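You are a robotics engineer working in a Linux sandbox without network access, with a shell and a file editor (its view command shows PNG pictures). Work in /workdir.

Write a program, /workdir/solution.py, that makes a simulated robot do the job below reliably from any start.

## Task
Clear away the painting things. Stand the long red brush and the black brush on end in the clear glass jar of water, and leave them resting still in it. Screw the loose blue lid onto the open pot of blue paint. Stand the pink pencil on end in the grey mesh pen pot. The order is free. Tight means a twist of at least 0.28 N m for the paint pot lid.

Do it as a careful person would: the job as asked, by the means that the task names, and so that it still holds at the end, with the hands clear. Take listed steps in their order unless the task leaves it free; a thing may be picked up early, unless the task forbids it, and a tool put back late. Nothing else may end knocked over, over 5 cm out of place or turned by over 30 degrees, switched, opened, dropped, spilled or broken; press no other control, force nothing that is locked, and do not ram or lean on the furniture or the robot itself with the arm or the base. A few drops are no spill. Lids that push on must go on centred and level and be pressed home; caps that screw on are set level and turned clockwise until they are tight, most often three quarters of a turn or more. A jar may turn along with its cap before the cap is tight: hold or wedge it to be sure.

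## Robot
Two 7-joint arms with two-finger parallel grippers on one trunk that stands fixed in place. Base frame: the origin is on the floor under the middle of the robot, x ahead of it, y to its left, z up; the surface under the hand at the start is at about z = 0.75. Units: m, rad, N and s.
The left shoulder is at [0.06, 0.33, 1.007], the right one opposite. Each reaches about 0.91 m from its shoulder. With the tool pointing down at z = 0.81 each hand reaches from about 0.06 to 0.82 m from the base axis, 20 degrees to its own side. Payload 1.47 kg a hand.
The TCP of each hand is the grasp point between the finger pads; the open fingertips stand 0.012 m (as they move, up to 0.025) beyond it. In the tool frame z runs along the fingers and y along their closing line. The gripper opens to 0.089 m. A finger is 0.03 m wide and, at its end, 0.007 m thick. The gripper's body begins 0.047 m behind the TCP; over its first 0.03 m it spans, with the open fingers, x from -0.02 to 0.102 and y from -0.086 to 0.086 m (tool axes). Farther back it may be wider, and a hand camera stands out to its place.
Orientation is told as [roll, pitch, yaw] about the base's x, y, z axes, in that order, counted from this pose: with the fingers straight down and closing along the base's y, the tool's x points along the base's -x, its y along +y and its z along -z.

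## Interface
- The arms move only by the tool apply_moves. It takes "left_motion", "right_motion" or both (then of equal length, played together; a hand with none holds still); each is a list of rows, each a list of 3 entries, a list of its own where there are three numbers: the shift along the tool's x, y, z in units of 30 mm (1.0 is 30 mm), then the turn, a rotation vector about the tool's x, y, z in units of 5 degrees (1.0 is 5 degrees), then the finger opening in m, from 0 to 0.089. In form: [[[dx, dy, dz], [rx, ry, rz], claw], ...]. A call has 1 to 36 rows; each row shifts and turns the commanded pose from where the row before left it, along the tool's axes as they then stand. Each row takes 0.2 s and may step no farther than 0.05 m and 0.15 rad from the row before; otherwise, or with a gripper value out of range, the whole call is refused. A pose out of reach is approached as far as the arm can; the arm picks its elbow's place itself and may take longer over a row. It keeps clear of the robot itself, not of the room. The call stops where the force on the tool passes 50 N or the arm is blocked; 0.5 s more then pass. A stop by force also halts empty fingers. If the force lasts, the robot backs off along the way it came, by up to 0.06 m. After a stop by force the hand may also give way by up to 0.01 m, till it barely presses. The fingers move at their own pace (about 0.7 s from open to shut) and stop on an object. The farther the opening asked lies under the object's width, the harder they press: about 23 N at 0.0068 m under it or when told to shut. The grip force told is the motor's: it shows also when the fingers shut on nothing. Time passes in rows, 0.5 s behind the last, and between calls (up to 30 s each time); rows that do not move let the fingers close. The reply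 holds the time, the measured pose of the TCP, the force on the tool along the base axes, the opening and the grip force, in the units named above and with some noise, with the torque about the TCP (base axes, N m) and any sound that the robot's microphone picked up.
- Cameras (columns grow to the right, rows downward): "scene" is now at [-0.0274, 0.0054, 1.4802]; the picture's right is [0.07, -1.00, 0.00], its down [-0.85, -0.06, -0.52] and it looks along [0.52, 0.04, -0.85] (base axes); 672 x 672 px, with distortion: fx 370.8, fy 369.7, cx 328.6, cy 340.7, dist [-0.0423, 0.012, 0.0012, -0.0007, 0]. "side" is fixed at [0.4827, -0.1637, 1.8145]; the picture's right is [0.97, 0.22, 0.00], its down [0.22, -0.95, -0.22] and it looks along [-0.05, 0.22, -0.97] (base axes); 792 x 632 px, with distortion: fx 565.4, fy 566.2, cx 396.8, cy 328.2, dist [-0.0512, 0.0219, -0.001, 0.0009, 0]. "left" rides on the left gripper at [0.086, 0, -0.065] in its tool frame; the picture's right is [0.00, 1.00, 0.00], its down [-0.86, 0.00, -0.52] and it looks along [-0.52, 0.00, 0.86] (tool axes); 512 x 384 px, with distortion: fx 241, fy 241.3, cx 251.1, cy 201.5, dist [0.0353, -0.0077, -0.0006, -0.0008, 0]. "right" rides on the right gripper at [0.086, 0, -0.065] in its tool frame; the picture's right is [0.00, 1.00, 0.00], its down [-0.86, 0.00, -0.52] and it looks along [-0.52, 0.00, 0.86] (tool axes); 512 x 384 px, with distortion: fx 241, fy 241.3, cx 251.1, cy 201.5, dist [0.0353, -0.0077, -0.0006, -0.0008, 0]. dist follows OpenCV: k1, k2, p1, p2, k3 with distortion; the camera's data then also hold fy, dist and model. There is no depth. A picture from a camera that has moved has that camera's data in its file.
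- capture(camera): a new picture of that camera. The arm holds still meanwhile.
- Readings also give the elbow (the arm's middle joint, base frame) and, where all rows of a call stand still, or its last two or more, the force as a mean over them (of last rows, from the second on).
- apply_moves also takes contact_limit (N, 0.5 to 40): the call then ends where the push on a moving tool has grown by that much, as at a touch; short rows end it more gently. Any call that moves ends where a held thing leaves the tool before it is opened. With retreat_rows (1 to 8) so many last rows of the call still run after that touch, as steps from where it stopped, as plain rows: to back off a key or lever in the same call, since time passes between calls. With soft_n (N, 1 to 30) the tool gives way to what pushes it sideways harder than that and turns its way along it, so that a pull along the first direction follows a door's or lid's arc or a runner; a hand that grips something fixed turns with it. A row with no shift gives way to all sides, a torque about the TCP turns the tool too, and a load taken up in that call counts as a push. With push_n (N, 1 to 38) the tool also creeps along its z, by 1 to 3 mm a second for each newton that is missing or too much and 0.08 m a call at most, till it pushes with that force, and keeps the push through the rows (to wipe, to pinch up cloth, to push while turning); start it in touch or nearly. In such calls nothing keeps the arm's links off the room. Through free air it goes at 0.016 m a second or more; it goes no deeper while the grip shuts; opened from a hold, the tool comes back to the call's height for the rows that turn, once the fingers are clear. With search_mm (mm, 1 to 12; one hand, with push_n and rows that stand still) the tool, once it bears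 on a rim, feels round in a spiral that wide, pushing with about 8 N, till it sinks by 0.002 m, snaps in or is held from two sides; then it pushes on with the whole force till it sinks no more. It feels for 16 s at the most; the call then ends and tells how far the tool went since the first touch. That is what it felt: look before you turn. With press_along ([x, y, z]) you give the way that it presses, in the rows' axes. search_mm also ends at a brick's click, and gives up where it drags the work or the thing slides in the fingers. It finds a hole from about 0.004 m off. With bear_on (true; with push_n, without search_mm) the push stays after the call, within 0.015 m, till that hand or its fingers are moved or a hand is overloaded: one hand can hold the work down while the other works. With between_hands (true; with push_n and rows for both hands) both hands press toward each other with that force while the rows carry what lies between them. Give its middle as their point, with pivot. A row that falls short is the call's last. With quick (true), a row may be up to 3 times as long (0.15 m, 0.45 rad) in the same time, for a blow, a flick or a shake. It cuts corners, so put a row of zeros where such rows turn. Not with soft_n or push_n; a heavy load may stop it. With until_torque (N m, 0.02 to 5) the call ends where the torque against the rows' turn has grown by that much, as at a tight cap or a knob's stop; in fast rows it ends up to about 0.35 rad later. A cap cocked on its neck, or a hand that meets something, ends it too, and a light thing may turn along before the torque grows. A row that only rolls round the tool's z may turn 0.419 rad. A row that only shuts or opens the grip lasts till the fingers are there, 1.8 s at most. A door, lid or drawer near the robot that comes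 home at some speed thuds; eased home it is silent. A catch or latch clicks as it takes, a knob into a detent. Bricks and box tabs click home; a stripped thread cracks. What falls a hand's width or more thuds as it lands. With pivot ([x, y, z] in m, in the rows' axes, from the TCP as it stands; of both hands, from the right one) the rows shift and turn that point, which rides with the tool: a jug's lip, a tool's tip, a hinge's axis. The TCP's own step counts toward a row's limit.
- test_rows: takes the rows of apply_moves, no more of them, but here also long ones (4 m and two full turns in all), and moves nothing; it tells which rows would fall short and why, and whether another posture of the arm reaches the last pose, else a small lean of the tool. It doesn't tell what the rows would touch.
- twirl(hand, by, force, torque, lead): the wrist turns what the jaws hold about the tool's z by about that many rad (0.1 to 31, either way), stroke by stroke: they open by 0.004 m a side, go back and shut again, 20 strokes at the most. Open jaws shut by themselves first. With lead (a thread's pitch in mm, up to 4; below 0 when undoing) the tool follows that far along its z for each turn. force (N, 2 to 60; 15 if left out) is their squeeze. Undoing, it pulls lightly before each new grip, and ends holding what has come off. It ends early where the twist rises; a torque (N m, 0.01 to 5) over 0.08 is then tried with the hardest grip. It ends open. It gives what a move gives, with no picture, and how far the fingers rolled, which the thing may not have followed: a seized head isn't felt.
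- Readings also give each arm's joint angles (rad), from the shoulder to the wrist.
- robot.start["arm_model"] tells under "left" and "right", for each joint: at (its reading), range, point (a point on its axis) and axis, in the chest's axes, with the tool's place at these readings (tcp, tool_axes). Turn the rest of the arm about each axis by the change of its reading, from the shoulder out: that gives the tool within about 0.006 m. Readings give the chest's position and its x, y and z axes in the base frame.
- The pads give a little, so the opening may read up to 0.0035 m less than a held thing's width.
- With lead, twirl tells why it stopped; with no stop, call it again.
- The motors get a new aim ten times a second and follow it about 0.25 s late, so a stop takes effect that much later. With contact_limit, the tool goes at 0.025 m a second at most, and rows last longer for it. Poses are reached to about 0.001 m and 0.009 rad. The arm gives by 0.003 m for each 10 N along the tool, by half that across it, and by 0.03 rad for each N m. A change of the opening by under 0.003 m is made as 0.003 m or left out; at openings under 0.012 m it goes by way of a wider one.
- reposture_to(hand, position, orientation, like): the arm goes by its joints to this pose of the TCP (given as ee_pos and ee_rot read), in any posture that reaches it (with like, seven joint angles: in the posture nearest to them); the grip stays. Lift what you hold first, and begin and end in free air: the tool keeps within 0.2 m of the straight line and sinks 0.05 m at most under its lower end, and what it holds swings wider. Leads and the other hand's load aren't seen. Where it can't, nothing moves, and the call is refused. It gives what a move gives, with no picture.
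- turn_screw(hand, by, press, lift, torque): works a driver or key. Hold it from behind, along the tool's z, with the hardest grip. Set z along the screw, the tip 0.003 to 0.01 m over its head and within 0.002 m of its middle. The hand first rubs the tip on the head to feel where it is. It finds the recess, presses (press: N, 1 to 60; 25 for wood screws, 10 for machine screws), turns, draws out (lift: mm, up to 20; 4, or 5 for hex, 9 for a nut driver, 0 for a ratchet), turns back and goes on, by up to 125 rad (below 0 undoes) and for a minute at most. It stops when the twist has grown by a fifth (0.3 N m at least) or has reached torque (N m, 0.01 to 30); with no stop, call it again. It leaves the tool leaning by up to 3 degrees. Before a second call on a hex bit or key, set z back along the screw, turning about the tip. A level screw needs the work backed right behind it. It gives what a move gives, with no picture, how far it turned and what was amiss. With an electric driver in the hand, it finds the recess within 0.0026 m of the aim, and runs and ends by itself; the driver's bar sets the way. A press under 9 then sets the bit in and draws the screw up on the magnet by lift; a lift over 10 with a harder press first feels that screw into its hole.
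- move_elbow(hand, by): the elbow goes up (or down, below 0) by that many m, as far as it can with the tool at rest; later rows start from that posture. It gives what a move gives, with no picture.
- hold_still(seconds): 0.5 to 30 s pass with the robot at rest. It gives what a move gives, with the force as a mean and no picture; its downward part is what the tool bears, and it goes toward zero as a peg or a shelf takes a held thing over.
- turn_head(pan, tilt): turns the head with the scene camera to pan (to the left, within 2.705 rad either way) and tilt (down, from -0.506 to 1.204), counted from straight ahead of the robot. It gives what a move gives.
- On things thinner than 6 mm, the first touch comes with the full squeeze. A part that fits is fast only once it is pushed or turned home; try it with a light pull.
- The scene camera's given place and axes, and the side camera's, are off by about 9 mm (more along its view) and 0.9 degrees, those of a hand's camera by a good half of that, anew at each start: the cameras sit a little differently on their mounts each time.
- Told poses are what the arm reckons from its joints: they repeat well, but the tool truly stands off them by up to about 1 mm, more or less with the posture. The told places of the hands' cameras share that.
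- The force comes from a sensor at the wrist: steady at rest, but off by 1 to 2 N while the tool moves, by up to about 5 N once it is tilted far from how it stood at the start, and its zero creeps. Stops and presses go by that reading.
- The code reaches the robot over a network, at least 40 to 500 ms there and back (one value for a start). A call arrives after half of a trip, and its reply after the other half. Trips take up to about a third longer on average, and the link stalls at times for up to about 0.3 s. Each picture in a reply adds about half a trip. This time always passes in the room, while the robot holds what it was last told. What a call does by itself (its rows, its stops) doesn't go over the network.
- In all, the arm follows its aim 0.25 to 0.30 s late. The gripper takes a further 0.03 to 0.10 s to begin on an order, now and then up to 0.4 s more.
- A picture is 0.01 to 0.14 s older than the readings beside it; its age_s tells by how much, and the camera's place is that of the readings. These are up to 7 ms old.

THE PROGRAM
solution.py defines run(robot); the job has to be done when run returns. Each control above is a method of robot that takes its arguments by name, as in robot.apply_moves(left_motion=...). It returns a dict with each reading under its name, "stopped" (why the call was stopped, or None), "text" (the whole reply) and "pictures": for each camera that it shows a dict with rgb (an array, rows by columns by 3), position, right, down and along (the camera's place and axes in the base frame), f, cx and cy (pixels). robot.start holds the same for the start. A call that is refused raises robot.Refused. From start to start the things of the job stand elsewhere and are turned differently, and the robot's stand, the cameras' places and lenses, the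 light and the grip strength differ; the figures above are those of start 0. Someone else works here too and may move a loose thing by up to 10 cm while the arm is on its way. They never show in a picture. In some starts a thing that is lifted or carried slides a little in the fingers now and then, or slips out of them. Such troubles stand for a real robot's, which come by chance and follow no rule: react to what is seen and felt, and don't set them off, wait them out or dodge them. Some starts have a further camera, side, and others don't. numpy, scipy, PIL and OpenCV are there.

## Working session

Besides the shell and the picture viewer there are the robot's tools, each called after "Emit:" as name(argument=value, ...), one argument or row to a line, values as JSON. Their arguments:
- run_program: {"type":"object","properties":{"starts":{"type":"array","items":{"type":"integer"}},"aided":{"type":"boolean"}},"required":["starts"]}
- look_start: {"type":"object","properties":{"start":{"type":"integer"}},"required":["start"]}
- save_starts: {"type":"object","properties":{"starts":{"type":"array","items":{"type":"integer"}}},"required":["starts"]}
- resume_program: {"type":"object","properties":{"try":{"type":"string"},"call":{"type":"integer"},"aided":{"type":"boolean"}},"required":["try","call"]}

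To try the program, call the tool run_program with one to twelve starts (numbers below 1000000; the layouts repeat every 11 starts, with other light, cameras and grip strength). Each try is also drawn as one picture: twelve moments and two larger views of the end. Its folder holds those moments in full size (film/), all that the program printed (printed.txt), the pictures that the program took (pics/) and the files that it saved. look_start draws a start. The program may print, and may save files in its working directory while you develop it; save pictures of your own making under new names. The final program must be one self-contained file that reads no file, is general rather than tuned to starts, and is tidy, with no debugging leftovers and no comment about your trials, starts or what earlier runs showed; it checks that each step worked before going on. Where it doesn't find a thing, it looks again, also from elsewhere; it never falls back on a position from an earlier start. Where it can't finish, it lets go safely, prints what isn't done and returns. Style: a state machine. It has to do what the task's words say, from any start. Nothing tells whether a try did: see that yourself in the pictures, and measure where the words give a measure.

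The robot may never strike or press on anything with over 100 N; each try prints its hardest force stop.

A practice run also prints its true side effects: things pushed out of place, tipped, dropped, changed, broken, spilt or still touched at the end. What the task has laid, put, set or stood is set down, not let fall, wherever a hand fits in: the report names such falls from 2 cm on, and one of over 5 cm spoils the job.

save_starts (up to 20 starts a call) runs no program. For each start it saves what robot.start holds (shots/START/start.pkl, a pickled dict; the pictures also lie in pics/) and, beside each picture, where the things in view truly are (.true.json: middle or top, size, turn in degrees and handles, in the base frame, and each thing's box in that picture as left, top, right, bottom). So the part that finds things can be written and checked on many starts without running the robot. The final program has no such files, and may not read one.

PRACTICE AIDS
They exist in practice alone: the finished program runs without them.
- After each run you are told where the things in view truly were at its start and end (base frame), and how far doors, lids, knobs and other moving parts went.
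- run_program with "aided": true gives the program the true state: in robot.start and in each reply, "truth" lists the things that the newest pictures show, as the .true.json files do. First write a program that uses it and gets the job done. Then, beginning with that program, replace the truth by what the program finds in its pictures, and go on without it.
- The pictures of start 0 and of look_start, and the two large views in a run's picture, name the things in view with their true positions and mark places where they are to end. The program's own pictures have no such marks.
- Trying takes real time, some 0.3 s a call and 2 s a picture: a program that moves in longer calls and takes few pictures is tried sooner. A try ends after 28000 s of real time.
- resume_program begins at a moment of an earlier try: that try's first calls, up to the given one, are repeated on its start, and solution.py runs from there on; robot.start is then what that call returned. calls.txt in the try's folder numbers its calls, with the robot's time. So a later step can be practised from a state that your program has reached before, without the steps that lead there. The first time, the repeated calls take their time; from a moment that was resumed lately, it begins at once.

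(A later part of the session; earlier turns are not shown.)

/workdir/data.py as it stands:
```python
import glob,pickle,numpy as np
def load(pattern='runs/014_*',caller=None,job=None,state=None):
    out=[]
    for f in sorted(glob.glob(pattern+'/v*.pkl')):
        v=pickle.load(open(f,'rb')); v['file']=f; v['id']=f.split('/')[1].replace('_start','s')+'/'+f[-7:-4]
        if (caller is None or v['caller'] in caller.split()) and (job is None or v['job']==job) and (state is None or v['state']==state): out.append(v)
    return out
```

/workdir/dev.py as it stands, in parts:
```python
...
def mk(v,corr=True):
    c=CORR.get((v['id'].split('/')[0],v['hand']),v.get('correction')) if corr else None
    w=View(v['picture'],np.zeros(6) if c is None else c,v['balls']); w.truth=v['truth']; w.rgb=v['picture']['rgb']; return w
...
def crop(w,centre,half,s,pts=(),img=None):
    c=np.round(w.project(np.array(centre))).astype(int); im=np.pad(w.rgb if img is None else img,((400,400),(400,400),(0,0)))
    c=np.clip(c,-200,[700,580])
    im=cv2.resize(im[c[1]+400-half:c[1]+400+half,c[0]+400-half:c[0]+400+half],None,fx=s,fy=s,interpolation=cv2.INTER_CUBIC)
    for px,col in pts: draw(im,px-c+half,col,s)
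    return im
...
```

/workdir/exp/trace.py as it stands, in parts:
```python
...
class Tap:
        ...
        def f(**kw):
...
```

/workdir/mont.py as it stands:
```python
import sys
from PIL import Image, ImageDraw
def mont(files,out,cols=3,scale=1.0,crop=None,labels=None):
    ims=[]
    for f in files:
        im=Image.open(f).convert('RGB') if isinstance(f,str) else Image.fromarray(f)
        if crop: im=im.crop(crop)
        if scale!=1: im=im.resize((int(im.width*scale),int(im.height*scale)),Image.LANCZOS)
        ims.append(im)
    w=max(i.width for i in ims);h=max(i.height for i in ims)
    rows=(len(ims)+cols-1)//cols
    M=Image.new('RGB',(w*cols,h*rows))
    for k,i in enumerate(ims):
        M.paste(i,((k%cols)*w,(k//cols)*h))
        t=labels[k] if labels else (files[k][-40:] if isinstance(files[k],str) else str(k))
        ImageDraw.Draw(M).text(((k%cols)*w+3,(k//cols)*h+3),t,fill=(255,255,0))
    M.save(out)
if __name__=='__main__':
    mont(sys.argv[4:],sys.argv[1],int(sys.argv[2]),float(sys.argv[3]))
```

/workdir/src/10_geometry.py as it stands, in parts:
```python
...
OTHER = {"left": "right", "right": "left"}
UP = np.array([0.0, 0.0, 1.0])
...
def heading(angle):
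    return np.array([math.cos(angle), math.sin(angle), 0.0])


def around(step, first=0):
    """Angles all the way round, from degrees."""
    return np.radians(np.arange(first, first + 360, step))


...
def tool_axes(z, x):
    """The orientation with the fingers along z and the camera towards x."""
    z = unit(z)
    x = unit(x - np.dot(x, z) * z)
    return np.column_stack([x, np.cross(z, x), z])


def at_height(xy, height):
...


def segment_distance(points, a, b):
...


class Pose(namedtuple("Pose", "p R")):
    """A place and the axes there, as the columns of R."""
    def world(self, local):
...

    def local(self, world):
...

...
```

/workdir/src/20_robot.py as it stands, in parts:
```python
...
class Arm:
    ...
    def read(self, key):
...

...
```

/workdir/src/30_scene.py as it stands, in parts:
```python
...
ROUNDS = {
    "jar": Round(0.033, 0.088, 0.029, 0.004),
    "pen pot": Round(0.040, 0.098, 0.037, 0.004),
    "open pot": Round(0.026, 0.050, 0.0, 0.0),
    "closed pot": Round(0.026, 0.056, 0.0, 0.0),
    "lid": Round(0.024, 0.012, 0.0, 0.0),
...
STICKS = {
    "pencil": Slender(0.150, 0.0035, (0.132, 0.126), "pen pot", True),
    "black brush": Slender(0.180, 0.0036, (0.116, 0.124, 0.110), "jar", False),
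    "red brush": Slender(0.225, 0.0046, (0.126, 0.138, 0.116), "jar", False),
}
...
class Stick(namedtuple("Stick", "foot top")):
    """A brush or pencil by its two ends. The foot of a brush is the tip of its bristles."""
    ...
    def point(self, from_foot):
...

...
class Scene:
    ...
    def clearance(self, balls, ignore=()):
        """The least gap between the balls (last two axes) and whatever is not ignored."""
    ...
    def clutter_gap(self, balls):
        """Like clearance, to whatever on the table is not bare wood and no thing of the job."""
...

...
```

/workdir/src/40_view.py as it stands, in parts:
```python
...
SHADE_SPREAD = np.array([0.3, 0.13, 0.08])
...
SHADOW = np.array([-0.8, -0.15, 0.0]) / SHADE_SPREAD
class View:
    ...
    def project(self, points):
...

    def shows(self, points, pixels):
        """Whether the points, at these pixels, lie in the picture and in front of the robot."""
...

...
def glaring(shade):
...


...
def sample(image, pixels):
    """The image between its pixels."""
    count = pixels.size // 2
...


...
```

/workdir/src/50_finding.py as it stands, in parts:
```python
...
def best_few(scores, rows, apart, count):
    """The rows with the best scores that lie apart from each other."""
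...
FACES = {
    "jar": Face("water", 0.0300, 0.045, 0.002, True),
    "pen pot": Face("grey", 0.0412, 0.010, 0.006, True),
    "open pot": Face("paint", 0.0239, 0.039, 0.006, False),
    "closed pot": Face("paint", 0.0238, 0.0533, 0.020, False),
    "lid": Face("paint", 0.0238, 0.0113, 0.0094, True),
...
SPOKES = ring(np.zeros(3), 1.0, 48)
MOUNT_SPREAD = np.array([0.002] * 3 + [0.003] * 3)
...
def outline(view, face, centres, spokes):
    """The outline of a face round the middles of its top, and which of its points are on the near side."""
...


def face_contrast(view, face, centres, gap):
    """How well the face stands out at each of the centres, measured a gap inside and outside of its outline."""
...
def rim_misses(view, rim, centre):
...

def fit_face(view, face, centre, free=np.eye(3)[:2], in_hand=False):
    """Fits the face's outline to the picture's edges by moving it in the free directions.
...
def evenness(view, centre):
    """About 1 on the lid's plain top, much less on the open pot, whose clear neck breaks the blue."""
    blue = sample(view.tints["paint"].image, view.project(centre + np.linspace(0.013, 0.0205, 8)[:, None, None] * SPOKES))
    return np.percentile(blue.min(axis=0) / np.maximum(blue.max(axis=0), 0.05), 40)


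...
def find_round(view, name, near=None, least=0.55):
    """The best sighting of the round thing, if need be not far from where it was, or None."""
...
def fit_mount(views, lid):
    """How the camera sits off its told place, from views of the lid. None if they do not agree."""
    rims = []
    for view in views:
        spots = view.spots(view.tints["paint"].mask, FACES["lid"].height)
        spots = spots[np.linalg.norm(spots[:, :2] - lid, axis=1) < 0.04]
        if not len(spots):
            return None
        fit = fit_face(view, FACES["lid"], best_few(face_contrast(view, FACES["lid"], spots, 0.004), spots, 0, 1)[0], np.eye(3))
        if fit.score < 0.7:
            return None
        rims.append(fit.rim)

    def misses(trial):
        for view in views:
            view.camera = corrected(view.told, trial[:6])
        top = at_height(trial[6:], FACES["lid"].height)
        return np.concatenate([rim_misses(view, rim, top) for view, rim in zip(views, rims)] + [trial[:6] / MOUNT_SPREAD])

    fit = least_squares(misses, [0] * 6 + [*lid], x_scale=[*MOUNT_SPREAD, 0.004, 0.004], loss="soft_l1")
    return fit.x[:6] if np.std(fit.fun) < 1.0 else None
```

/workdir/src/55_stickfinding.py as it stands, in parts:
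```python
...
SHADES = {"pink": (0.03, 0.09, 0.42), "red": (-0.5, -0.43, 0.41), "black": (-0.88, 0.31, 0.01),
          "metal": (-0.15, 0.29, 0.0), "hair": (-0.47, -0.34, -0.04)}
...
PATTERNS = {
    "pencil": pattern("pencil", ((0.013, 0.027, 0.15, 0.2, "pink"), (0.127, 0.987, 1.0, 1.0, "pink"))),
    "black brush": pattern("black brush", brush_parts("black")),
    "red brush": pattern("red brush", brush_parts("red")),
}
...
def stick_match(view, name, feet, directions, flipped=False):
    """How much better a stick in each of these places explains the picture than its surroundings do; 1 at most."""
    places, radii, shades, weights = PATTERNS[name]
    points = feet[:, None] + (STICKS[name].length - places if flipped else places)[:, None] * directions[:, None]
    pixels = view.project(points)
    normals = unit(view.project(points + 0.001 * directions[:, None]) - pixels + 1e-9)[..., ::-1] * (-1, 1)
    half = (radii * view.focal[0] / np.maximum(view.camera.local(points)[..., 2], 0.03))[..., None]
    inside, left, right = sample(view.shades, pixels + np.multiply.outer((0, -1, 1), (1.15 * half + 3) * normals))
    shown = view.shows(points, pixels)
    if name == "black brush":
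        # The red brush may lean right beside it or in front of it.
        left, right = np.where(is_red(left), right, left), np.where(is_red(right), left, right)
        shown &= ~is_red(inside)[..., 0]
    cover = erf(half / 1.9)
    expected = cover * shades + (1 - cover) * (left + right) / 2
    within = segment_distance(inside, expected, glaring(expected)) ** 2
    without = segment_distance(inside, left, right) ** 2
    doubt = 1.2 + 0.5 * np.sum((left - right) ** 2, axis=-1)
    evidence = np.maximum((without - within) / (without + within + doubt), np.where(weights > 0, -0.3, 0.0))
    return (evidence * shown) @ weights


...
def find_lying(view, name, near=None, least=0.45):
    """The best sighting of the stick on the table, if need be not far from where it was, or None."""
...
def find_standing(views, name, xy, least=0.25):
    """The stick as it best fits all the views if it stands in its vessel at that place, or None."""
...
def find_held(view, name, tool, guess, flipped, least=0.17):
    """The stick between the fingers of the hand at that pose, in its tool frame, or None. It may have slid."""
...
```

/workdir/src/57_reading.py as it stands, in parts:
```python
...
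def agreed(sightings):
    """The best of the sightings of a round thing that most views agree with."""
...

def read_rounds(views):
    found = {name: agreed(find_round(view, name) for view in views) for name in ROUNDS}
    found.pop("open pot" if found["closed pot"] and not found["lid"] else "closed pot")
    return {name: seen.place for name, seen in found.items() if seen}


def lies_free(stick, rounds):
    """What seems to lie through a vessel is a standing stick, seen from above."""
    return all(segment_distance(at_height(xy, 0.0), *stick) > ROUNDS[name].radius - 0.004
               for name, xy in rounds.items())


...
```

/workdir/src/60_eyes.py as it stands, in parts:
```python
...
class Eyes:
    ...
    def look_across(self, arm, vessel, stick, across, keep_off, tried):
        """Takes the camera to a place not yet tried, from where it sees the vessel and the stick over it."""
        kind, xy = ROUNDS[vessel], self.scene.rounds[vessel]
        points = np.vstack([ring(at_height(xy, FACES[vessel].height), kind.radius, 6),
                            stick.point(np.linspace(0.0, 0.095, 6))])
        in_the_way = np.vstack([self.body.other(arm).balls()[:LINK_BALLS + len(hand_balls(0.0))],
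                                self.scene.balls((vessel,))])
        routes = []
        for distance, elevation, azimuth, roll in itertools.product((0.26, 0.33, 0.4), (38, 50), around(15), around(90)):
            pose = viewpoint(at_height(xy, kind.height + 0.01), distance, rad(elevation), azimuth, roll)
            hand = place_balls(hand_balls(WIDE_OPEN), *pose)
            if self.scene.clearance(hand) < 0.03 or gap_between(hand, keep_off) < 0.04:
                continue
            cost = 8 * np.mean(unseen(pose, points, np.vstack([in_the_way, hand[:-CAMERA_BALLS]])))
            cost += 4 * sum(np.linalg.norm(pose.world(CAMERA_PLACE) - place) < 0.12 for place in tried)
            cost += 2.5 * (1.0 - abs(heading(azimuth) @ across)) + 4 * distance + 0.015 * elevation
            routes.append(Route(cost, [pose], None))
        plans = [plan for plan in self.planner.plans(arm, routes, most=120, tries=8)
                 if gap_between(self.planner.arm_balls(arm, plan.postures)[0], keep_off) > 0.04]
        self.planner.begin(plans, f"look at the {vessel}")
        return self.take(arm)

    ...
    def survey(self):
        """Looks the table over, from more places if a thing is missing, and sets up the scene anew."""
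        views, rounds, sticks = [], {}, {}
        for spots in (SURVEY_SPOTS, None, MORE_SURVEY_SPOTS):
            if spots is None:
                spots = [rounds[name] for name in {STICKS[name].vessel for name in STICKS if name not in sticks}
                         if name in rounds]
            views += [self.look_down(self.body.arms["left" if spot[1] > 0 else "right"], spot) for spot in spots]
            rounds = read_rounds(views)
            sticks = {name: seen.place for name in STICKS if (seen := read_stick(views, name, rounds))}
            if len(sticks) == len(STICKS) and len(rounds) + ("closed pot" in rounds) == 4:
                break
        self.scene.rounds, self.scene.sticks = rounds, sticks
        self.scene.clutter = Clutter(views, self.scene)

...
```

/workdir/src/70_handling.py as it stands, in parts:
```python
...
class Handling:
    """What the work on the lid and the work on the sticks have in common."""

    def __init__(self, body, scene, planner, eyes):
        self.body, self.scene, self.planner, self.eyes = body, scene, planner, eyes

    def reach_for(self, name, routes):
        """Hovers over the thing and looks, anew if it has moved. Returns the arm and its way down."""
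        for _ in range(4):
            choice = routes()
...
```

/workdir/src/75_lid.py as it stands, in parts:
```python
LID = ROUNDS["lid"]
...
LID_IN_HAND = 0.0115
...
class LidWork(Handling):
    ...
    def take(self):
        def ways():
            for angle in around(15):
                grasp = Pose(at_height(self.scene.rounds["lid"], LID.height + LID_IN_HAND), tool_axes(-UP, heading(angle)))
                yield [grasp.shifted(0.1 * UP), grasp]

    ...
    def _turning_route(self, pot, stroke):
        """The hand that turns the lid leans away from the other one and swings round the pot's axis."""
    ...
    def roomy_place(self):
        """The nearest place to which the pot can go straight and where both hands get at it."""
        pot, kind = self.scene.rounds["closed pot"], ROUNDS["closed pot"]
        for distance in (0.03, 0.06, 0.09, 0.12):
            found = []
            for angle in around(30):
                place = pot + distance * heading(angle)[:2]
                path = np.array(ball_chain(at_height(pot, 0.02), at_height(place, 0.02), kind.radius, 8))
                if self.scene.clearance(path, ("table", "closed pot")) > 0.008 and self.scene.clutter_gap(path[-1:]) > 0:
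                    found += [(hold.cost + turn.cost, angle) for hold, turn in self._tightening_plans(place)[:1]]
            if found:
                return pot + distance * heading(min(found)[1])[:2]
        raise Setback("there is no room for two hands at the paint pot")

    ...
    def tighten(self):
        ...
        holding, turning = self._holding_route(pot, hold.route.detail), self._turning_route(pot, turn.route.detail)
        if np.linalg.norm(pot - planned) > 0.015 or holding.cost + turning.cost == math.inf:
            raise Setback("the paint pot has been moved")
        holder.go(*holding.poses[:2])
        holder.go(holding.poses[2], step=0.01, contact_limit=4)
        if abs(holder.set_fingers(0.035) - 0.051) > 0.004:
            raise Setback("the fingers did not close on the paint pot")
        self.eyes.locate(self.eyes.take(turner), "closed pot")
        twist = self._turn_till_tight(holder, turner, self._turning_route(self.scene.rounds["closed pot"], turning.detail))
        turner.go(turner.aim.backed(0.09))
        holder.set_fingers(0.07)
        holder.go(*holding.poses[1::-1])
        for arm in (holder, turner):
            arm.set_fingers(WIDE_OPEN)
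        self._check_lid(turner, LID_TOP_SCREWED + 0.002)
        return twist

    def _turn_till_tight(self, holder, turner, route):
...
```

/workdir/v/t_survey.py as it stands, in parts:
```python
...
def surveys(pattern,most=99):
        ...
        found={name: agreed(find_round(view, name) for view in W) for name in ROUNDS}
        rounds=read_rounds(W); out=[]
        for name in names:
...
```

```bash
cd /workdir && cat > v/t_shade.py <<'EOF'
import sys; sys.path.insert(0,'/workdir'); sys.path.insert(0,'/workdir/v')
from dev import *
np.set_printoptions(precision=1,linewidth=220)
def probe(w,name,st):
    places, radii, shades, weights = PATTERNS[name]
    k=(weights>0)&(places>0.3*STICKS[name].length)&(places<0.7*STICKS[name].length)
    points=st.point(places[k]); pixels=w.project(points); sh=w.shows(points,pixels)
    if sh.mean()<.8: return None
    half=radii[k]*w.focal[0]/w.camera.local(points)[:,2]
    return np.median(sample(w.shades,pixels)[sh],axis=0),half.mean()
for name in ('black brush','red brush'):
  for d in sorted(glob.glob('runs/01[56]_*')):
    out=[]
    for v in load(d,caller='reach_for',job=name)[:1]:
        w=mk(v); s=find_lying(w,name,Stick(*v['sticks'][name])); p=s and probe(w,name,s.place)
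        if p: out.append('ly %s %.1f'%p)
    for v in load(d,caller='look_across',job=name)[:1]:
        w=mk(v); a=v['arms'][OTHER[v['hand']]]; tool=Pose(a['p'],a['R']); s=find_held(w,name,tool,Stick(*a['load'][1]),False); p=s and probe(w,name,Stick(*tool.world(s.place)))
        if p: out.append('held %s %.1f'%p)
    V=load(d,caller='check',job=name)[-2:]
    if V:
        W=[mk(v) for v in V]; s=find_standing(W,name,V[0]['rounds']['jar'])
        for w in W:
            p=s and probe(w,name,s.place)
            if p: out.append('st %s %.1f'%p)
    print(name[:3],d[-2:],' | '.join(out))
print({k:np.array(v)/SHADE_SPREAD for k,v in SHADES.items()})
EOF
python3 v/t_shade.py
```

```text
bla 22 ly [-2.   3.   0.1] 3.4 | st [-3.   2.9  0.2] 2.8 | st [-3.   2.7  0.2] 3.0
bla 25 ly [-2.5  2.5  0.1] 2.7 | st [-3.4  2.   0.3] 2.9 | st [-3.8  1.7  0. ] 2.9
bla 23 ly [-1.8  3.2  0. ] 2.8 | st [-3.8  2.1  0.3] 2.9 | st [-4.3  1.5  0. ] 3.0
bla 24 ly [-2.1  3.   0. ] 2.8 | st [-4.6  1.1  0.1] 2.8 | st [-3.4  1.7  0.1] 2.9
bla 26 ly [-2.4  3.6  0.1] 2.8 | st [-3.4  2.3  0.1] 3.0 | st [-3.9  2.5 -0. ] 3.0
bla 27 ly [-1.3  3.   0.1] 2.8 | st [-3.4  1.1 -0.1] 2.2 | st [-3.6  2.1  0.2] 3.0
bla 28 ly [-1.4  3.5 -0. ] 2.7 | st [-3.3  2.4  0.2] 2.8 | st [-3.7  2.1  0.1] 2.9
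bla 29 ly [-1.8  3.2 -0. ] 2.8 | st [-4.4  1.2  0.2] 2.9 | st [-4.4  2.   0.2] 3.1
bla 30 ly [-2.9  3.1 -0.1] 2.7 | st [-2.7  2.7  0.2] 2.9 | st [-4.3  2.5  0.1] 2.8
bla 31 ly [-2.2  3.1  0.2] 2.8 | st [-3.7  2.   0.1] 2.9 | st [-3.7  1.6  0.1] 2.9
bla 32 ly [-2.4  3.   0.2] 2.9 | st [-4.   2.6 -0.2] 2.3 | st [-3.8  1.7  0.2] 3.2
bla 33 ly [-1.9  2.7  0.1] 3.3 | st [-3.3  3.1  0.3] 2.8 | st [-3.5  2.2  0.1] 3.0
red 22 ly [-1.6 -3.   4.6] 3.7 | st [-2.  -3.6  5.9] 3.9 | st [-1.7 -4.6  6.5] 4.1
red 25 ly [-1.4 -2.7  4.2] 3.8 | st [-3.2 -3.3  4.6] 3.9 | st [-3.2 -5.2  5.1] 3.0
red 23 ly [-1.8 -4.   5.7] 3.6 | st [-3.4 -4.4  5.6] 4.0 | st [-3.9 -3.4  4.6] 3.5
red 24 ly [-1.3 -3.   4.8] 3.7 | st [-2.6 -4.2  5.4] 4.0 | st [-3.5 -5.   5.2] 3.8
red 26 ly [-1.4 -2.9  5.3] 3.8 | st [-2.6 -3.6  5.4] 4.0 | st [-4.3 -2.4  4.3] 3.6
red 27 ly [-1.3 -3.   5.1] 3.7 | st [-2.  -4.   5.2] 3.9 | st [-3.6 -4.9  4.2] 3.9
red 28 ly [-1.3 -2.7  5.3] 3.6 | st [-2.6 -3.8  5.7] 3.8 | st [-4.1 -4.3  5.1] 3.5
red 29 ly [-1.3 -2.8  5.1] 3.7 | st [-3.6 -3.2  4.8] 3.8 | st [-3.5 -4.7  5.1] 3.1
red 30 ly [-1.5 -3.6  5.4] 3.6 | st [-1.4 -3.1  5.2] 3.7 | st [-3.6 -4.4  5.6] 3.8
red 31 ly [-1.2 -3.4  5.3] 3.7 | st [-2.4 -3.5  5.2] 3.9 | st [-3.2 -4.1  4.8] 3.5
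red 32 ly [-1.6 -3.7  5.7] 3.8 | st [-2.9 -4.2  5.4] 4.1 | st [-2.5 -4.1  5.6] 3.7
red 33 ly [-1.1 -2.6  4.6] 3.6 | st [-2.5 -4.   5.5] 3.9 | st [-2.3 -3.2  5.4] 2.9
{'pink': array([0.1, 0.7, 5.2]), 'red': array([-1.7, -3.3,  5.1]), 'black': array([-2.9,  2.4,  0.1]), 'metal': array([-0.5,  2.2,  0. ]), 'hair': array([-1.6, -2.6, -0.5])}
```

```bash
cd /workdir && python3 - <<'EOF'
import re
p='src/55_stickfinding.py'; s=open(p).read()
s=s.replace('''    within = segment_distance(inside, expected, glaring(expected)) ** 2
''','''    dim = expected + 0.7 * cover * np.abs(directions[:, None, 2:]) * SHADOW
    within = np.minimum(*(segment_distance(inside, expected, lit) for lit in (glaring(expected), dim + 1e-3))) ** 2
''').replace("dim + 1e-3","dim")
open(p,'w').write(s)
EOF
(python3 v/t_survey.py 'runs/016_start2*' 'black brush,red brush,pencil' 2 > v/o1.txt &  python3 v/t_survey.py 'runs/016_start3*' 'black brush,red brush,pencil' 2 > v/o2.txt; wait); cut -d'|' -f2- v/o1.txt v/o2.txt
```

```text
 bla dn  ly 0.64 st -0.16 e2 | red dn  ly 0.73 st -0.59 e4 | pen dn  ly 0.89 st -0.67 e1
 bla UP  ly 0.00 st 0.57 e1 | red UP  ly 0.00 st 1.24 e2 | pen UP  ly 0.00 st 2.23 e1
 bla dn  ly 0.53 st -0.09 e4 | red dn  ly 0.76 st -0.35 e4 | pen dn  ly 0.87 st -0.53 e2
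 bla UP  ly 0.00 st 1.23 e4 | red UP  ly 0.00 st 1.25 e1 | pen UP  ly 0.00 st 1.23 e6
 bla dn  ly 0.67 st 0.01 e1 | red dn  ly 0.84 st -0.48 e2 | pen dn  ly 0.87 st -0.68 e2
 bla UP  ly 0.00 st 0.90 e1 | red UP  ly 0.00 st 1.18 e3 | pen UP  ly 0.23 st 2.26 e3
 bla dn  ly 0.71 st -0.16 e3 | red dn  ly 0.77 st -0.58 e3 | pen dn  ly 0.90 st -0.83 e2
 bla UP  ly 0.49 st 0.00 | red UP  ly 0.62 st 0.00 | pen UP  ly 0.00 st 2.38 e1
 bla dn  ly 0.65 st -0.41 e1 | red dn  ly 0.85 st -0.54 e1 | pen dn  ly 0.87 st -0.41 e0
 bla UP  ly 0.00 st 0.33 e2 | red UP  ly 0.00 st 1.63 e3 | pen UP  ly 0.00 st 1.20 e2
 bla dn  ly 0.61 st -0.16 e1 | red dn  ly 0.83 st -0.61 e3 | pen dn  ly 0.89 st -0.69 e1
 bla UP  ly 0.00 st 0.61 e2 | red UP  ly 0.00 st 1.35 e3 | pen UP  ly 0.00 st 2.10 e2
 bla dn  ly 0.69 st -0.03 e1 | red dn  ly 0.81 st -0.55 e2 | pen dn  ly 0.88 st -0.48 e1
 bla UP  ly 0.00 st 0.67 e6 | red UP  ly 0.00 st 1.35 e5 | pen UP  ly 0.00 st 1.66 e5
 bla dn  ly 0.58 st -0.17 e4 | red dn  ly 0.80 st -0.50 e2 | pen dn  ly 0.88 st -0.74 e2
 bla UP  ly 0.00 st 1.22 e5 | red dn  ly 0.79 st -0.24 e2 | pen UP  ly 0.00 st 2.11 e0
 bla dn  ly 0.70 st -0.15 e3 | red dn  ly 0.78 st -0.51 e4 | pen dn  ly 0.88 st -0.54 e1
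 bla UP  ly 0.00 st 0.97 e10 | red UP  ly 0.64 st 1.51 e2 | pen UP  ly 0.21 st 1.49 e4
 bla dn  ly 0.64 st -0.40 e3 | red dn  ly 0.82 st -0.40 e2 | pen dn  ly 0.88 st -0.58 e1
 bla dn  ly 0.66 st -0.39 e3 | red dn  ly 0.83 st -0.40 e2 | pen UP  ly 0.37 st 2.01 e2
```

```bash
cd /workdir && cat > v/t_jar.py <<'EOF'
import sys; sys.path.insert(0,'/workdir'); sys.path.insert(0,'/workdir/v')
from dev import *
from t_survey import surveys
ims=[];L=[]
for S in surveys('runs/016_*',2):
    if 'jar' not in S[0]['rounds']: continue
    out=[]
    for v in S[:5]:
        w=mk(v); xy=v['rounds']['jar']; p=at_height(xy,.045)
        if not w.shows(p[None],w.project(p[None]))[0]: continue
        s=find_round(w,'jar',xy,0.0); a=find_round(w,'jar',None,0.0)
        out.append('%s/%s'%tuple('%.2f(%.0f)'%(q.score,1e3*np.linalg.norm(q.place-xy)) if q else '-' for q in (s,a)))
        if not s or s.score<.56: ims.append(crop(w,p,60,3,[(w.project(outline(w,FACES['jar'],at_height(s.place,.045),SPOKES[::2])[0]),(0,255,0))] if s else [])); L.append(v['id']+' '+out[-1])
    print(S[0]['id'],out)
mont(ims[:10],'v/a.png',5,1,labels=L[:10])
EOF
python3 v/t_jar.py
```

```text
016s23/051 ['0.67(3)/0.67(3)', '0.71(2)/0.71(2)', '0.48(2)/0.46(3)', '0.59(2)/0.59(2)', '0.46(4)/0.44(4)']
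016s24/044 ['0.67(3)/0.65(3)', '0.69(1)/0.69(1)', '0.52(4)/0.52(4)']
016s26/044 ['0.71(1)/0.71(1)', '0.54(3)/0.54(3)', '0.61(2)/0.61(2)', '0.42(5)/0.40(4)']
016s27/044 ['0.52(3)/0.52(3)', '0.52(2)/0.52(2)']
016s28/044 ['0.67(2)/0.67(2)', '0.65(1)/0.62(1)', '0.71(1)/0.71(1)', '0.40(2)/0.40(2)']
016s29/044 ['0.66(1)/0.64(1)', '0.69(1)/0.69(1)', '0.69(1)/0.69(1)', '0.46(3)/0.46(3)']
016s30/044 ['0.40(2)/0.40(2)', '0.65(2)/0.65(2)', '0.48(2)/0.48(2)']
016s31/038 ['0.71(2)/0.71(2)', '0.73(3)/0.71(3)', '0.83(4)/0.83(4)']
016s32/044 ['0.61(3)/0.59(3)', '0.67(1)/0.67(1)', '0.73(1)/0.73(1)']
016s33/032 ['0.96(0)/0.96(0)', '0.88(1)/0.88(1)', '0.69(1)/0.69(1)']
```

View /workdir/v/a.png

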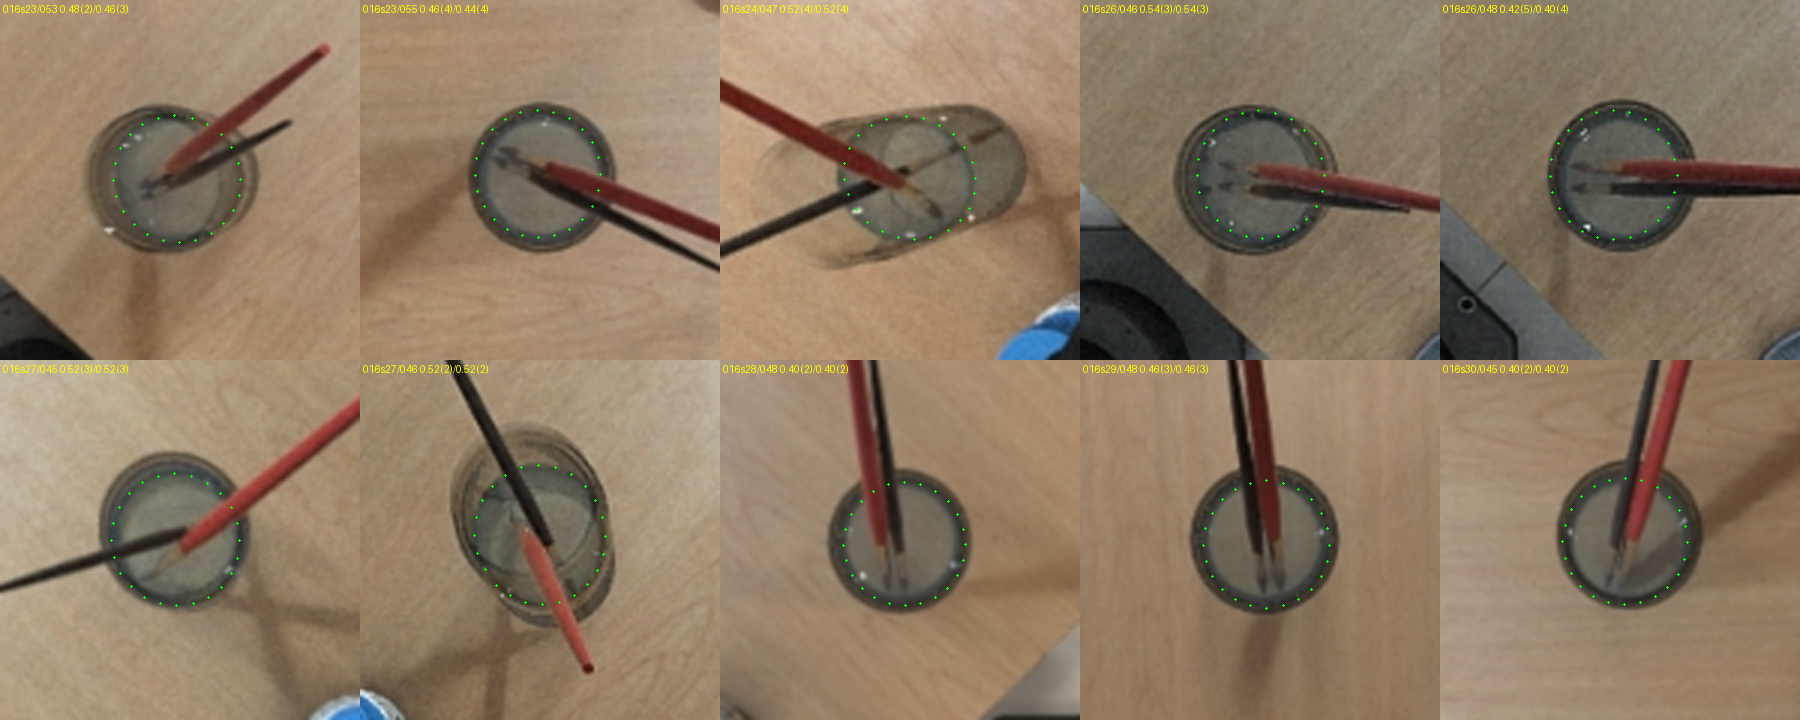

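```bash
cd /workdir && python3 - <<'EOF'
p='src/57_reading.py'; s=open(p).read()
old=s[s.index('def read_rounds'):s.index('def lies_free')]
new='''def still_there(view, name, xy):
    """A sighting, however faint, of the round thing at the very place where it was, or None."""
    seen = None if xy is None else find_round(view, name, xy, 0.35)
    return seen if seen and np.linalg.norm(seen.place - xy) < 0.008 else None


def read_rounds(views, known):
    """The places of the round things. The paint pot is either closed or open with its lid apart."""
    found = {name: seen for name in ROUNDS
             if (seen := agreed(find_round(view, name) or still_there(view, name, known.get(name)) for view in views))}
    scores = Counter({name: seen.score for name, seen in found.items()})
    ruled_out = ("lid", "open pot") if scores["closed pot"] > scores["lid"] + scores["open pot"] else ("closed pot",)
    return {name: seen.place for name, seen in found.items() if name not in ruled_out}


'''
s=s.replace(old,new); open(p,'w').write(s)
p='src/60_eyes.py'; s=open(p).read()
s=s.replace("rounds = read_rounds(views)","rounds = read_rounds(views, self.scene.rounds)")
open(p,'w').write(s)
EOF
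sed -i 's/rounds=read_rounds(W); out/rounds=read_rounds(W,S[0]["rounds"]); out/' v/t_survey.py
grep -n "pot_home\|closed pot" src/90_machine.py | head -20; cat runs/016_start31/log.txt | grep -vE '^\s*[0-9.]+\s+view' | cut -c1-210 | sed -n '38,75p'
```

```text
26:        self.job = self.arm = self.pot_home = self.free_turn = None
53:        if "closed pot" not in self.scene.rounds:
62:        if "lid" not in left and "closed pot" in rounds and self.pot_home is not None and self.attempts["pot"] < 3:
68:        if self.job == "lid" and "closed pot" in rounds:
97:        if self.pot_home is None:
98:            self.pot_home = self.scene.rounds["closed pot"]
104:        self.lid.move_pot(self.pot_home)
105:        self.pot_home = None
 182.4 TAKE_STICK black brush call 140 cpu 13
 186.9    plan reach the black brush right n 3 rank 0 cost 0.25 route 0.00 [0.116 0.   ]
 186.9        refresh black brush True black brush [1.8 1.8 0. ]
 196.2        touch sank 13.4 calls 3 F [0.5 1.  2.1] at [16.7  4.2]
 199.7 STAND_STICK black brush call 151 cpu 14
 204.9    plan the jar right n 65 rank 0 cost 1.30 route 0.78 [5.9341 0.     0.    ]
 207.7    plan look at the jar left n 29 rank 0 cost 2.03 route 1.65 
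 207.7        find_held 0.43 foot-guess [-3.6  0.  -2.6] err [-0.6 -0.3  1.1]
 207.7        refresh jar True jar [-0.3 -0.4]
 221.5 CHECK_STICK black brush call 165 cpu 16
 223.5        find_standing 0.88 [0.45, 0.44] err [ 1.1 -0.1 -0.4]
 226.0        find_standing 0.87 [0.44, 0.43] err [ 1.5 -0.7 -0.1]
 226.0 CHOOSE black brush call 171 cpu 17
 226.0 TAKE_STICK red brush call 171 cpu 17
 231.0    plan reach the red brush left n 3 rank 0 cost 0.28 route 0.00 [0.126 0.   ]
 231.0        refresh red brush True red brush [-2. -0.  0.]
 240.3        touch sank 14.1 calls 3 F [-0.8  0.4  2.6] at [ -3.4 -17.2]
 241.5    stopped apply_moves 182 stopped in row 4 (left hand): the held thing left the tool; the commanded pose is now the measured one
 243.1 !! Setback('the left arm was stopped: stopped in row 4 (left hand): the held thing left the tool; the commanded pose is now the measured one')
 243.1 RECOVER red brush call 182 cpu 17
 251.9 CALIBRATE red brush call 187 cpu 17
 251.9 SURVEY red brush call 187 cpu 17
 263.6    scene jar [0.633 0.05 ] pen pot [ 0.376 -0.124] closed pot [0.483 0.068] | pencil [ 0.382 -0.131]UP black brush [0.654 0.047]UP red brush [0.546 0.334]
 263.6 CHOOSE red brush call 196 cpu 23
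 263.6 TAKE_STICK red brush call 196 cpu 23
 272.2    plan reach the red brush left n 3 rank 0 cost 0.27 route 0.00 [0.126 0.   ]
 272.2        refresh red brush True red brush [-2.1 -0.5  0. ]
 281.5        touch sank 14.1 calls 3 F [-0.7  0.1  2.3] at [-19.2  15.4]
 284.4 STAND_STICK red brush call 207 cpu 23
 289.3    plan the jar left n 25 rank 0 cost 1.96 route 1.12 [ 5.236 -0.014  0.   ]
 293.3    plan look at the jar right n 45 rank 0 cost 2.10 route 1.70 
 293.3        find_held 0.33 foot-guess [3.  0.  0.5] err [-0.  -0.6  2.6]
 293.3        refresh jar True jar [-2.3  1.6]
 306.7 CHECK_STICK red brush call 221 cpu 25
 308.8        find_standing 1.14 [0.56, 0.58] err [ 3.6  0.2 -0.8]
 311.3        find_standing 1.14 [0.56, 0.57] err [ 3.6  0.2 -0.8]
 311.3 CHOOSE red brush call 227 cpu 25
 311.3 SURVEY red brush call 227 cpu 25
```

```bash
cd /workdir && awk 'length>120{print FILENAME": "FNR": "length}' src/*.py; for f in src/*.py; do echo "$f: [$(head -c 60 $f | head -3 | tr '\n' '~' | cut -c1-20)] [$(tail -c 12 $f | tr '\n' '~')]"; done; cat mock.py; cat exp/stub.py; cat mockall.sh
```

```text
src/50_finding.py: 111: 122
src/50_finding.py: 165: 128
src/50_finding.py: 174: 122
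src/60_eyes.py: 43: 121
src/75_lid.py: 36: 123
src/75_lid.py: 164: 121
src/75_lid.py: 210: 123
src/10_geometry.py: ["""Clears away the p] [, axis=1)~~~]
src/20_robot.py: [# ------------------] [seconds))~~~]
src/30_scene.py: [# ------------------] [me} arm")~~~]
src/40_view.py: [# ------------------] [PLACE, R)~~~]
src/50_finding.py: [~~FARTHEST_MOVE = 0.] [0 else None~]
src/55_stickfinding.py: [~~# ----------------] [t else None~]
src/57_reading.py: [~~# ----------------] [) + outside~]
src/60_eyes.py: [~~# ----------------] [e it was")~~]
src/70_handling.py: [# ------------------] [IDE_OPEN)~~~]
src/75_lid.py: [LID = ROUNDS["lid"]~] [g tight")~~~]
src/80_sticks.py: [STICK_OPENING = 0.02] [{vessel}")~~]
src/90_machine.py: [# ------------------] [obot).run()~]
"""Kinematic mock: python3 mock.py start [seed for random moves] ; uses solution.py built with 'trace stub'"""
import sys,os,pickle,json,math,copy,time,numpy as np
st=int(sys.argv[1]); seed=int(sys.argv[2]) if len(sys.argv)>2 else None
os.makedirs(f'mock/{st}',exist_ok=True); src=open('solution.py').read().replace("pickle.dump(d,open('v%03d.pkl'%v.n,'wb')); ","")
start=pickle.load(open(f'shots/{st}/start.pkl','rb')); TT={}
for c in ('side','scene','left','right'):
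    for t in json.load(open(f'shots/{st}/pics/000_{c}.true.json'))['things']:
        if not(t['name']=='coloured pencil' and t['centre'][0]>0.85): TT.setdefault(t['name'],t)
os.chdir(f'mock/{st}'); G={}; exec(compile(src,'/workdir/solution.py','exec'),G); globals().update({k:v for k,v in G.items() if not k.startswith('__')})
INV={v:k for k,v in NAMES.items()}
class Mock:
    class Refused(Exception): pass
    def __init__(s):
        s.start=start; s.t=0; b=Body(s); s.k={n:a.kinematics for n,a in b.arms.items()}; s.q={n:a.posture for n,a in b.arms.items()}
        s.pose={n:a.pose for n,a in b.arms.items()}; s.w={n:.089 for n in HANDS}; s.held={}; s.ang=0; s.tw=0; s.th={}
        for n,k in INV.items():
            t=TT[k]; c=np.array(t['centre'])
            if n in STICKS: d=heading(rad(t['yaw']))*STICKS[n].length/2; c=at_height(c,STICKS[n].radius); s.th[n]=np.array([c+d,c-d])
            else: s.th[n]=c[None]
        if seed is not None:
            r=np.random.default_rng(seed)
            for n in r.permutation(list(s.th)):
                for _ in range(50):
                    m=s.th[n].mean(0); new=m+(s.th[n]-m)@rotation([0,0,r.normal()*1.0]).T+heading(r.uniform(0,7))*r.uniform(0,.1)
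                    f=lambda n,a:(np.linspace(a[0],a[-1],12)[:,:2],{'jar':.033,'pen pot':.04,'pot':.026,'lid':.024}.get(n,.004))
                    a,ra=f(n,new)
                    if a[:,0].min()>.33 and a[:,0].max()<.8 and all(np.linalg.norm(a[:,None]-f(o,v)[0],axis=-1).min()>ra+f(o,v)[1]+.025 for o,v in s.th.items() if o!=n): s.th[n]=new; break
    def rep(s,stopped=None):
        r={'stopped':stopped,'text':'','time':s.t}
        for n in HANDS:
            r.update({n+'_ee_pos':s.pose[n].p,n+'_ee_rot':Rotation.from_matrix(s.pose[n].R@TOOL_DOWN).as_euler('xyz'),n+'_opening':s.w[n],n+'_joint angles':s.q[n],n+'_contact_force':np.zeros(3),
              n+'_ft_torque':np.array([0,0,s.tw*(1 if s.held.get(n,[0])[0]=='lid' else -1)*(len(s.held)==2)])})
        return r
    def step(s,P,r): return Pose(P.world(np.array(r[0])*.03),P.R@rotation(np.array(r[1])*rad(5)))
    def ik(s,n,P,q):
        q,ok=s.k[n].solve(P.p[None],P.R[None],q[None],10); return q[0],ok[0]
    def test_rows(s,**kw):
        n=list(kw)[0][:-7]; P,q=s.pose[n],s.q[n]
        for r in kw[n+'_motion']:
            P=s.step(P,r); q,ok=s.ik(n,P,q)
            if not ok: return {'text':'would fall short'}
        return {'text':'ok'}
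    def put(s,n,P):
        if n in s.held and s.held[n][0]=='lid':
            s.ang-=math.degrees(rotation_vector(P.R@s.pose[n].R.T)[2])*s.onpot(); s.tw=.05+.022*max(0,s.ang-250)
        s.pose[n]=P
        if n in s.held and s.held[n][0]!='pot':
            s.th[s.held[n][0]]=P.world(s.held[n][1])
            if s.held[n][0]=='lid' and s.ang>20: s.th['lid']=s.th['pot']+[0,0,.026-min(s.ang,250)/250*.003]
    def onpot(s): return np.linalg.norm(s.th['lid']-s.th['pot'])<.028
    def apply_moves(s,contact_limit=None,**kw):
        key=[k for k in kw if k.endswith('_motion')][0]; n=key[:-7]; assert 1<=len(kw[key])<=36
        for r in kw[key]:
            assert np.linalg.norm(r[0])*.03<=.05 and np.linalg.norm(r[1])*rad(5)<=.1501,r
            s.t+=.2; P=s.step(s.pose[n],r); q,ok=s.ik(n,P,s.q[n])
            if not ok: log('   MOCK short'); return s.rep()
            s.q[n]=q; h=s.held.get(n,[None])[0]; down=P.p[2]<s.pose[n].p[2]-1e-5; s.put(n,P)
            gap=(place_balls(hand_balls(round(s.w[n],3)),*P)@[0,0,1,-1]).min()-TABLE
            if h in STICKS: gap=min(gap,s.th[h][:,2].min()-TABLE-.004)
            if h=='lid': gap=min(gap,s.th[h][0,2]-(.801 if np.linalg.norm((s.th[h]-s.th['pot'])[0,:2])<.003 else .756))
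            if contact_limit and down and gap<-1e-4: s.put(n,P.shifted(-gap*UP)); return s.rep('as much as was asked')
            if r[2]>s.w[n]+1e-4:
                s.w[n]=r[2]
                if h in STICKS:
                    f,t=s.th[h]
                    if t[2]-f[2]>.05:
                        v=STICKS[h].vessel; c=s.th[v][0]; u=unit((t-f)*[1,1,0]); k=ROUNDS[v]; assert np.linalg.norm((f-c)[:2])<k.bore
                        f=at_height(c,.006)-u*(k.bore-.004); s.th[h]=np.array([f,f+unit(at_height(c,k.height)+u*(k.bore-.004)-f)*STICKS[h].length])
                s.held.pop(n,None)
            elif r[2]<s.w[n] and not h:
                tip=P.world([0,0,.018]); w=r[2]
                for m,v in s.th.items():
                    wd={'lid':.0476,'pot':.0504}.get(m) or (m in STICKS and 2*STICKS[m].radius)
                    d=segment_distance(tip,*v) if m in STICKS else np.linalg.norm(v[0]-tip)
                    if wd and wd>r[2] and d<.018 and n not in s.held: s.held[n]=(m,P.local(v)); w=wd
                s.w[n]=w
        s.t+=.7; return s.rep()
    def reposture_to(s,hand,position,orientation,like):
        P=Pose(np.array(position),Rotation.from_euler('xyz',orientation).as_matrix()@TOOL_DOWN); s.t+=1+np.abs(s.q[hand]-like).max(); s.q[hand]=np.array(like); s.put(hand,P); return s.rep()
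    def hold_still(s,seconds): s.t+=seconds; return s.rep()
    def capture(s,camera):
        P=s.pose[camera]; C=P.R@CAMERA_AXES; pic=dict(start['pictures'][camera],position=P.world(CAMERA_PLACE),right=C[:,0],down=C[:,1],along=C[:,2]); T=[]
        for n,v in s.th.items():
            d=v[0]-v[-1]; T.append(dict(name=INV[n],centre=v.mean(0).round(4),yaw=math.degrees(math.atan2(d[1],d[0])),tilt=math.degrees(math.atan2(abs(d[2]),np.hypot(*d[:2])))))
        return {'pictures':{camera:pic},'truth':T,'text':''}
t0=time.time(); M=Mock(); L0={n:v[:,:2].round(2).tolist() for n,v in M.th.items()}; G['run'](M); log(L0); print('start',st,'seed',seed,'cpu %.0f'%(time.time()-t0))

# ---- dev: perception by truth
Disc=namedtuple('Disc','centre tilt')
def true_round(view,name):
    T=view.truth; on='lid' in T and 'pot' in T and np.hypot(*(np.array(T['lid']['centre'])-T['pot']['centre'])[:2])<0.005 and T['lid']['centre'][2]<0.8035
    t=T.get({'open pot':'pot','closed pot':'pot'}.get(name,name))
    if name=='closed pot' and t is None and 'lid' in T and T['lid']['centre'][2]>0.79: t=T['lid']; on=True
    if t is None or (name=='lid' and t['centre'][2]>0.77) or (name=='open pot' and on) or (name=='closed pot' and not on): return None
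    return Sighting(1,np.array(t['centre'][:2]))
def true_stick(view,name):
    t=view.truth.get(name)
    if t is None: return None
    e=rad(t.get('tilt',0)); d=(heading(rad(t['yaw']))*math.cos(e)-UP*math.sin(abs(e)))*STICKS[name].length/2; c=np.array(t['centre'])
    return Stick(c+d,c-d)
def find_round(view,name): return true_round(view,name)
def follow_round(view,name,place,needed): return true_round(view,name)
def follow_stick(view,name,place,needed):
    s=true_stick(view,name)
    if s and s.middle[2]<0.76: return Sighting(1,Stick(at_height(s.foot,STICKS[name].radius),at_height(s.top,STICKS[name].radius)))
def find_standing(view,name,xy):
    s=true_stick(view,name)
    if s and s.stands and s.middle[2]<0.87:
        if name=='pencil':
            o=Stick(s.middle+(s.foot-s.middle)*[-1,-1,1],s.middle+(s.top-s.middle)*[-1,-1,1])
            s=min((s,o),key=lambda k:np.linalg.norm(k.foot[:2]-xy))
        return Sighting(1,s)
def find_held(view,name,pose,guess):
    t=view.truth.get(name); log('      held',name,t and (pose.local(t['centre']),t['yaw'],t.get('tilt')),'guess',guess.middle)
    if t is None: return Sighting(1,guess)
    s=true_stick(view,name); o=Stick(s.middle+(s.foot-s.middle)*[-1,-1,1],s.middle+(s.top-s.middle)*[-1,-1,1])
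    s=min((Stick(*(pose.local(k)*(1,0,1))) for k in (s,o)),key=lambda k:np.linalg.norm(k.foot-guess.foot))
    return Sighting(1,s)
def fit_lid(view,guess):
    t=view.truth.get('lid'); log('      lid',t and (t['centre'],t['yaw'],t.get('tilt')),'pot',view.truth.get('pot',{}).get('centre'),'guess',guess)
    return t and Disc(np.array(t['centre'])+UP*0.006,rad(t.get('tilt',0)))
def fit_mount(views,xy): return np.zeros(6)
def read_scene(views):
    rounds,sticks={},{}
    for v in views:
        for n in ROUNDS:
            s=true_round(v,n)
            if s: rounds[n]=s.place
    if 'closed pot' in rounds: rounds.pop('open pot',None)
    for v in views:
        for n in STICKS:
            s=follow_stick(v,n,None,True) or (STICKS[n].vessel in rounds and find_standing(v,n,rounds[STICKS[n].vessel]))
            if s: sticks[n]=s.place
    return rounds,sticks
class Clutter:
    def __init__(s,views,scene): pass
    def distance(s,p): return np.maximum(0,np.minimum(np.minimum(0.76-p[...,0],p[...,0]-0.36),0.45-abs(p[...,1])))+0*p[...,0]+0.02*(p[...,2]>0.76)
#!/bin/bash
# mockall.sh seed : all layouts with random moves
export OMP_NUM_THREADS=1
seq 0 10 | xargs -P2 -I{} sh -c 'o=$(timeout 280 python3 mock.py {} '$1' 2>&1 | grep -v "^done\|is tight" | sort | uniq -c | tail -6); n=$(grep -c SHIFT mock/{}/log.txt); p=$(grep "noplan\|MOCK" mock/{}/log.txt | head -2| cut -c1-130); echo "$o" | tr -s " " | tr "\n" ";"; echo " shifts $n $p"'
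```

```bash
cd /workdir && python3 - <<'EOF'
def sub(p,a,b):
    s=open(p).read(); assert a in s,(p,a); open(p,'w').write(s.replace(a,b))
sub('src/50_finding.py','''    blue = sample(view.tints["paint"].image, view.project(centre + np.linspace(0.013, 0.0205, 8)[:, None, None] * SPOKES))
''','''    rings = centre + np.linspace(0.013, 0.0205, 8)[:, None, None] * SPOKES
    blue = sample(view.tints["paint"].image, view.project(rings))
''')
sub('src/50_finding.py','''    rims = []
    for view in views:
        spots = view.spots(view.tints["paint"].mask, FACES["lid"].height)
''','''    face, rims = FACES["lid"], []
    for view in views:
        spots = view.spots(view.tints["paint"].mask, face.height)
''')
sub('src/50_finding.py','''        fit = fit_face(view, FACES["lid"], best_few(face_contrast(view, FACES["lid"], spots, 0.004), spots, 0, 1)[0], np.eye(3))
''','''        fit = fit_face(view, face, spots[face_contrast(view, face, spots, 0.004).argmax()], np.eye(3))
''')
sub('src/50_finding.py','''        top = at_height(trial[6:], FACES["lid"].height)
        return np.concatenate([rim_misses(view, rim, top) for view, rim in zip(views, rims)] + [trial[:6] / MOUNT_SPREAD])
''','''        top = at_height(trial[6:], face.height)
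        return np.concatenate([*(rim_misses(view, rim, top) for view, rim in zip(views, rims)),
                               trial[:6] / MOUNT_SPREAD])
''')
sub('src/60_eyes.py','''        for distance, elevation, azimuth, roll in itertools.product((0.26, 0.33, 0.4), (38, 50), around(15), around(90)):
''','''        for distance, elevation, azimuth, roll in itertools.product(
                (0.26, 0.33, 0.4), (38, 50), around(15), around(90)):
''')
sub('src/75_lid.py','''            for angle in around(15):
                grasp = Pose(at_height(self.scene.rounds["lid"], LID.height + LID_IN_HAND), tool_axes(-UP, heading(angle)))
''','''            place = at_height(self.scene.rounds["lid"], LID.height + LID_IN_HAND)
            for angle in around(15):
                grasp = Pose(place, tool_axes(-UP, heading(angle)))
''')
sub('src/75_lid.py','''                if self.scene.clearance(path, ("table", "closed pot")) > 0.008 and self.scene.clutter_gap(path[-1:]) > 0:
''','''                free = self.scene.clearance(path, ("table", "closed pot")) > 0.008
                if free and self.scene.clutter_gap(path[-1:]) > 0:
''')
sub('src/75_lid.py','''        twist = self._turn_till_tight(holder, turner, self._turning_route(self.scene.rounds["closed pot"], turning.detail))
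''','''        turning = self._turning_route(self.scene.rounds["closed pot"], turning.detail)
        twist = self._turn_till_tight(holder, turner, turning)
''')
import glob
for p in glob.glob('src/*.py'):
    s=open(p).read().strip('\n')+'\n'; open(p,'w').write(s)
def head(p,title):
    s=open(p).read()
    open(p,'w').write('# '+'-'*(85-len(title))+' '+title+'\n\n'+s)
head('src/50_finding.py','searching'); head('src/75_lid.py','the lid'); head('src/80_sticks.py','the sticks')
EOF
cat > build.sh <<'EOF'
#!/bin/bash
# ./build.sh [exp modules...]   (OUT=file to build elsewhere)
out=${OUT:-solution.py}
f="src/*.py"; for e in "$@"; do f="$f exp/$e.py"; done
first=1; for p in $f; do [ $first = 1 ] || printf '\n\n'; first=0; cat $p; done > $out
python3 -c "compile(open('$out').read(),'$out','exec')" && wc -l $out
EOF
grep -h '^# ---' src/*.py; ./build.sh trace
```

```text
# ---------------------------------------------------------------------------- geometry
# --------------------------------------------------------------------- the robot's shape
# ------------------------------------------------------------------------------- motion
# ------------------------------------------------------------------------ what is where
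# ----------------------------------------------------------------------------- planning
# ----------------------------------------------------------------------------- pictures
# ---------------------------------------------------------------------------- searching
# ------------------------------------------------------------------ finding round things
# ----------------------------------------------------------------------- finding sticks
# --------------------------------------------------------------------- reading the table
# ------------------------------------------------------------------------------ looking
# ----------------------------------------------------------------------------- handling
# ------------------------------------------------------------------------------ the lid
# --------------------------------------------------------------------------- the sticks
# ------------------------------------------------------------------------ state machine
1995 solution.py
```

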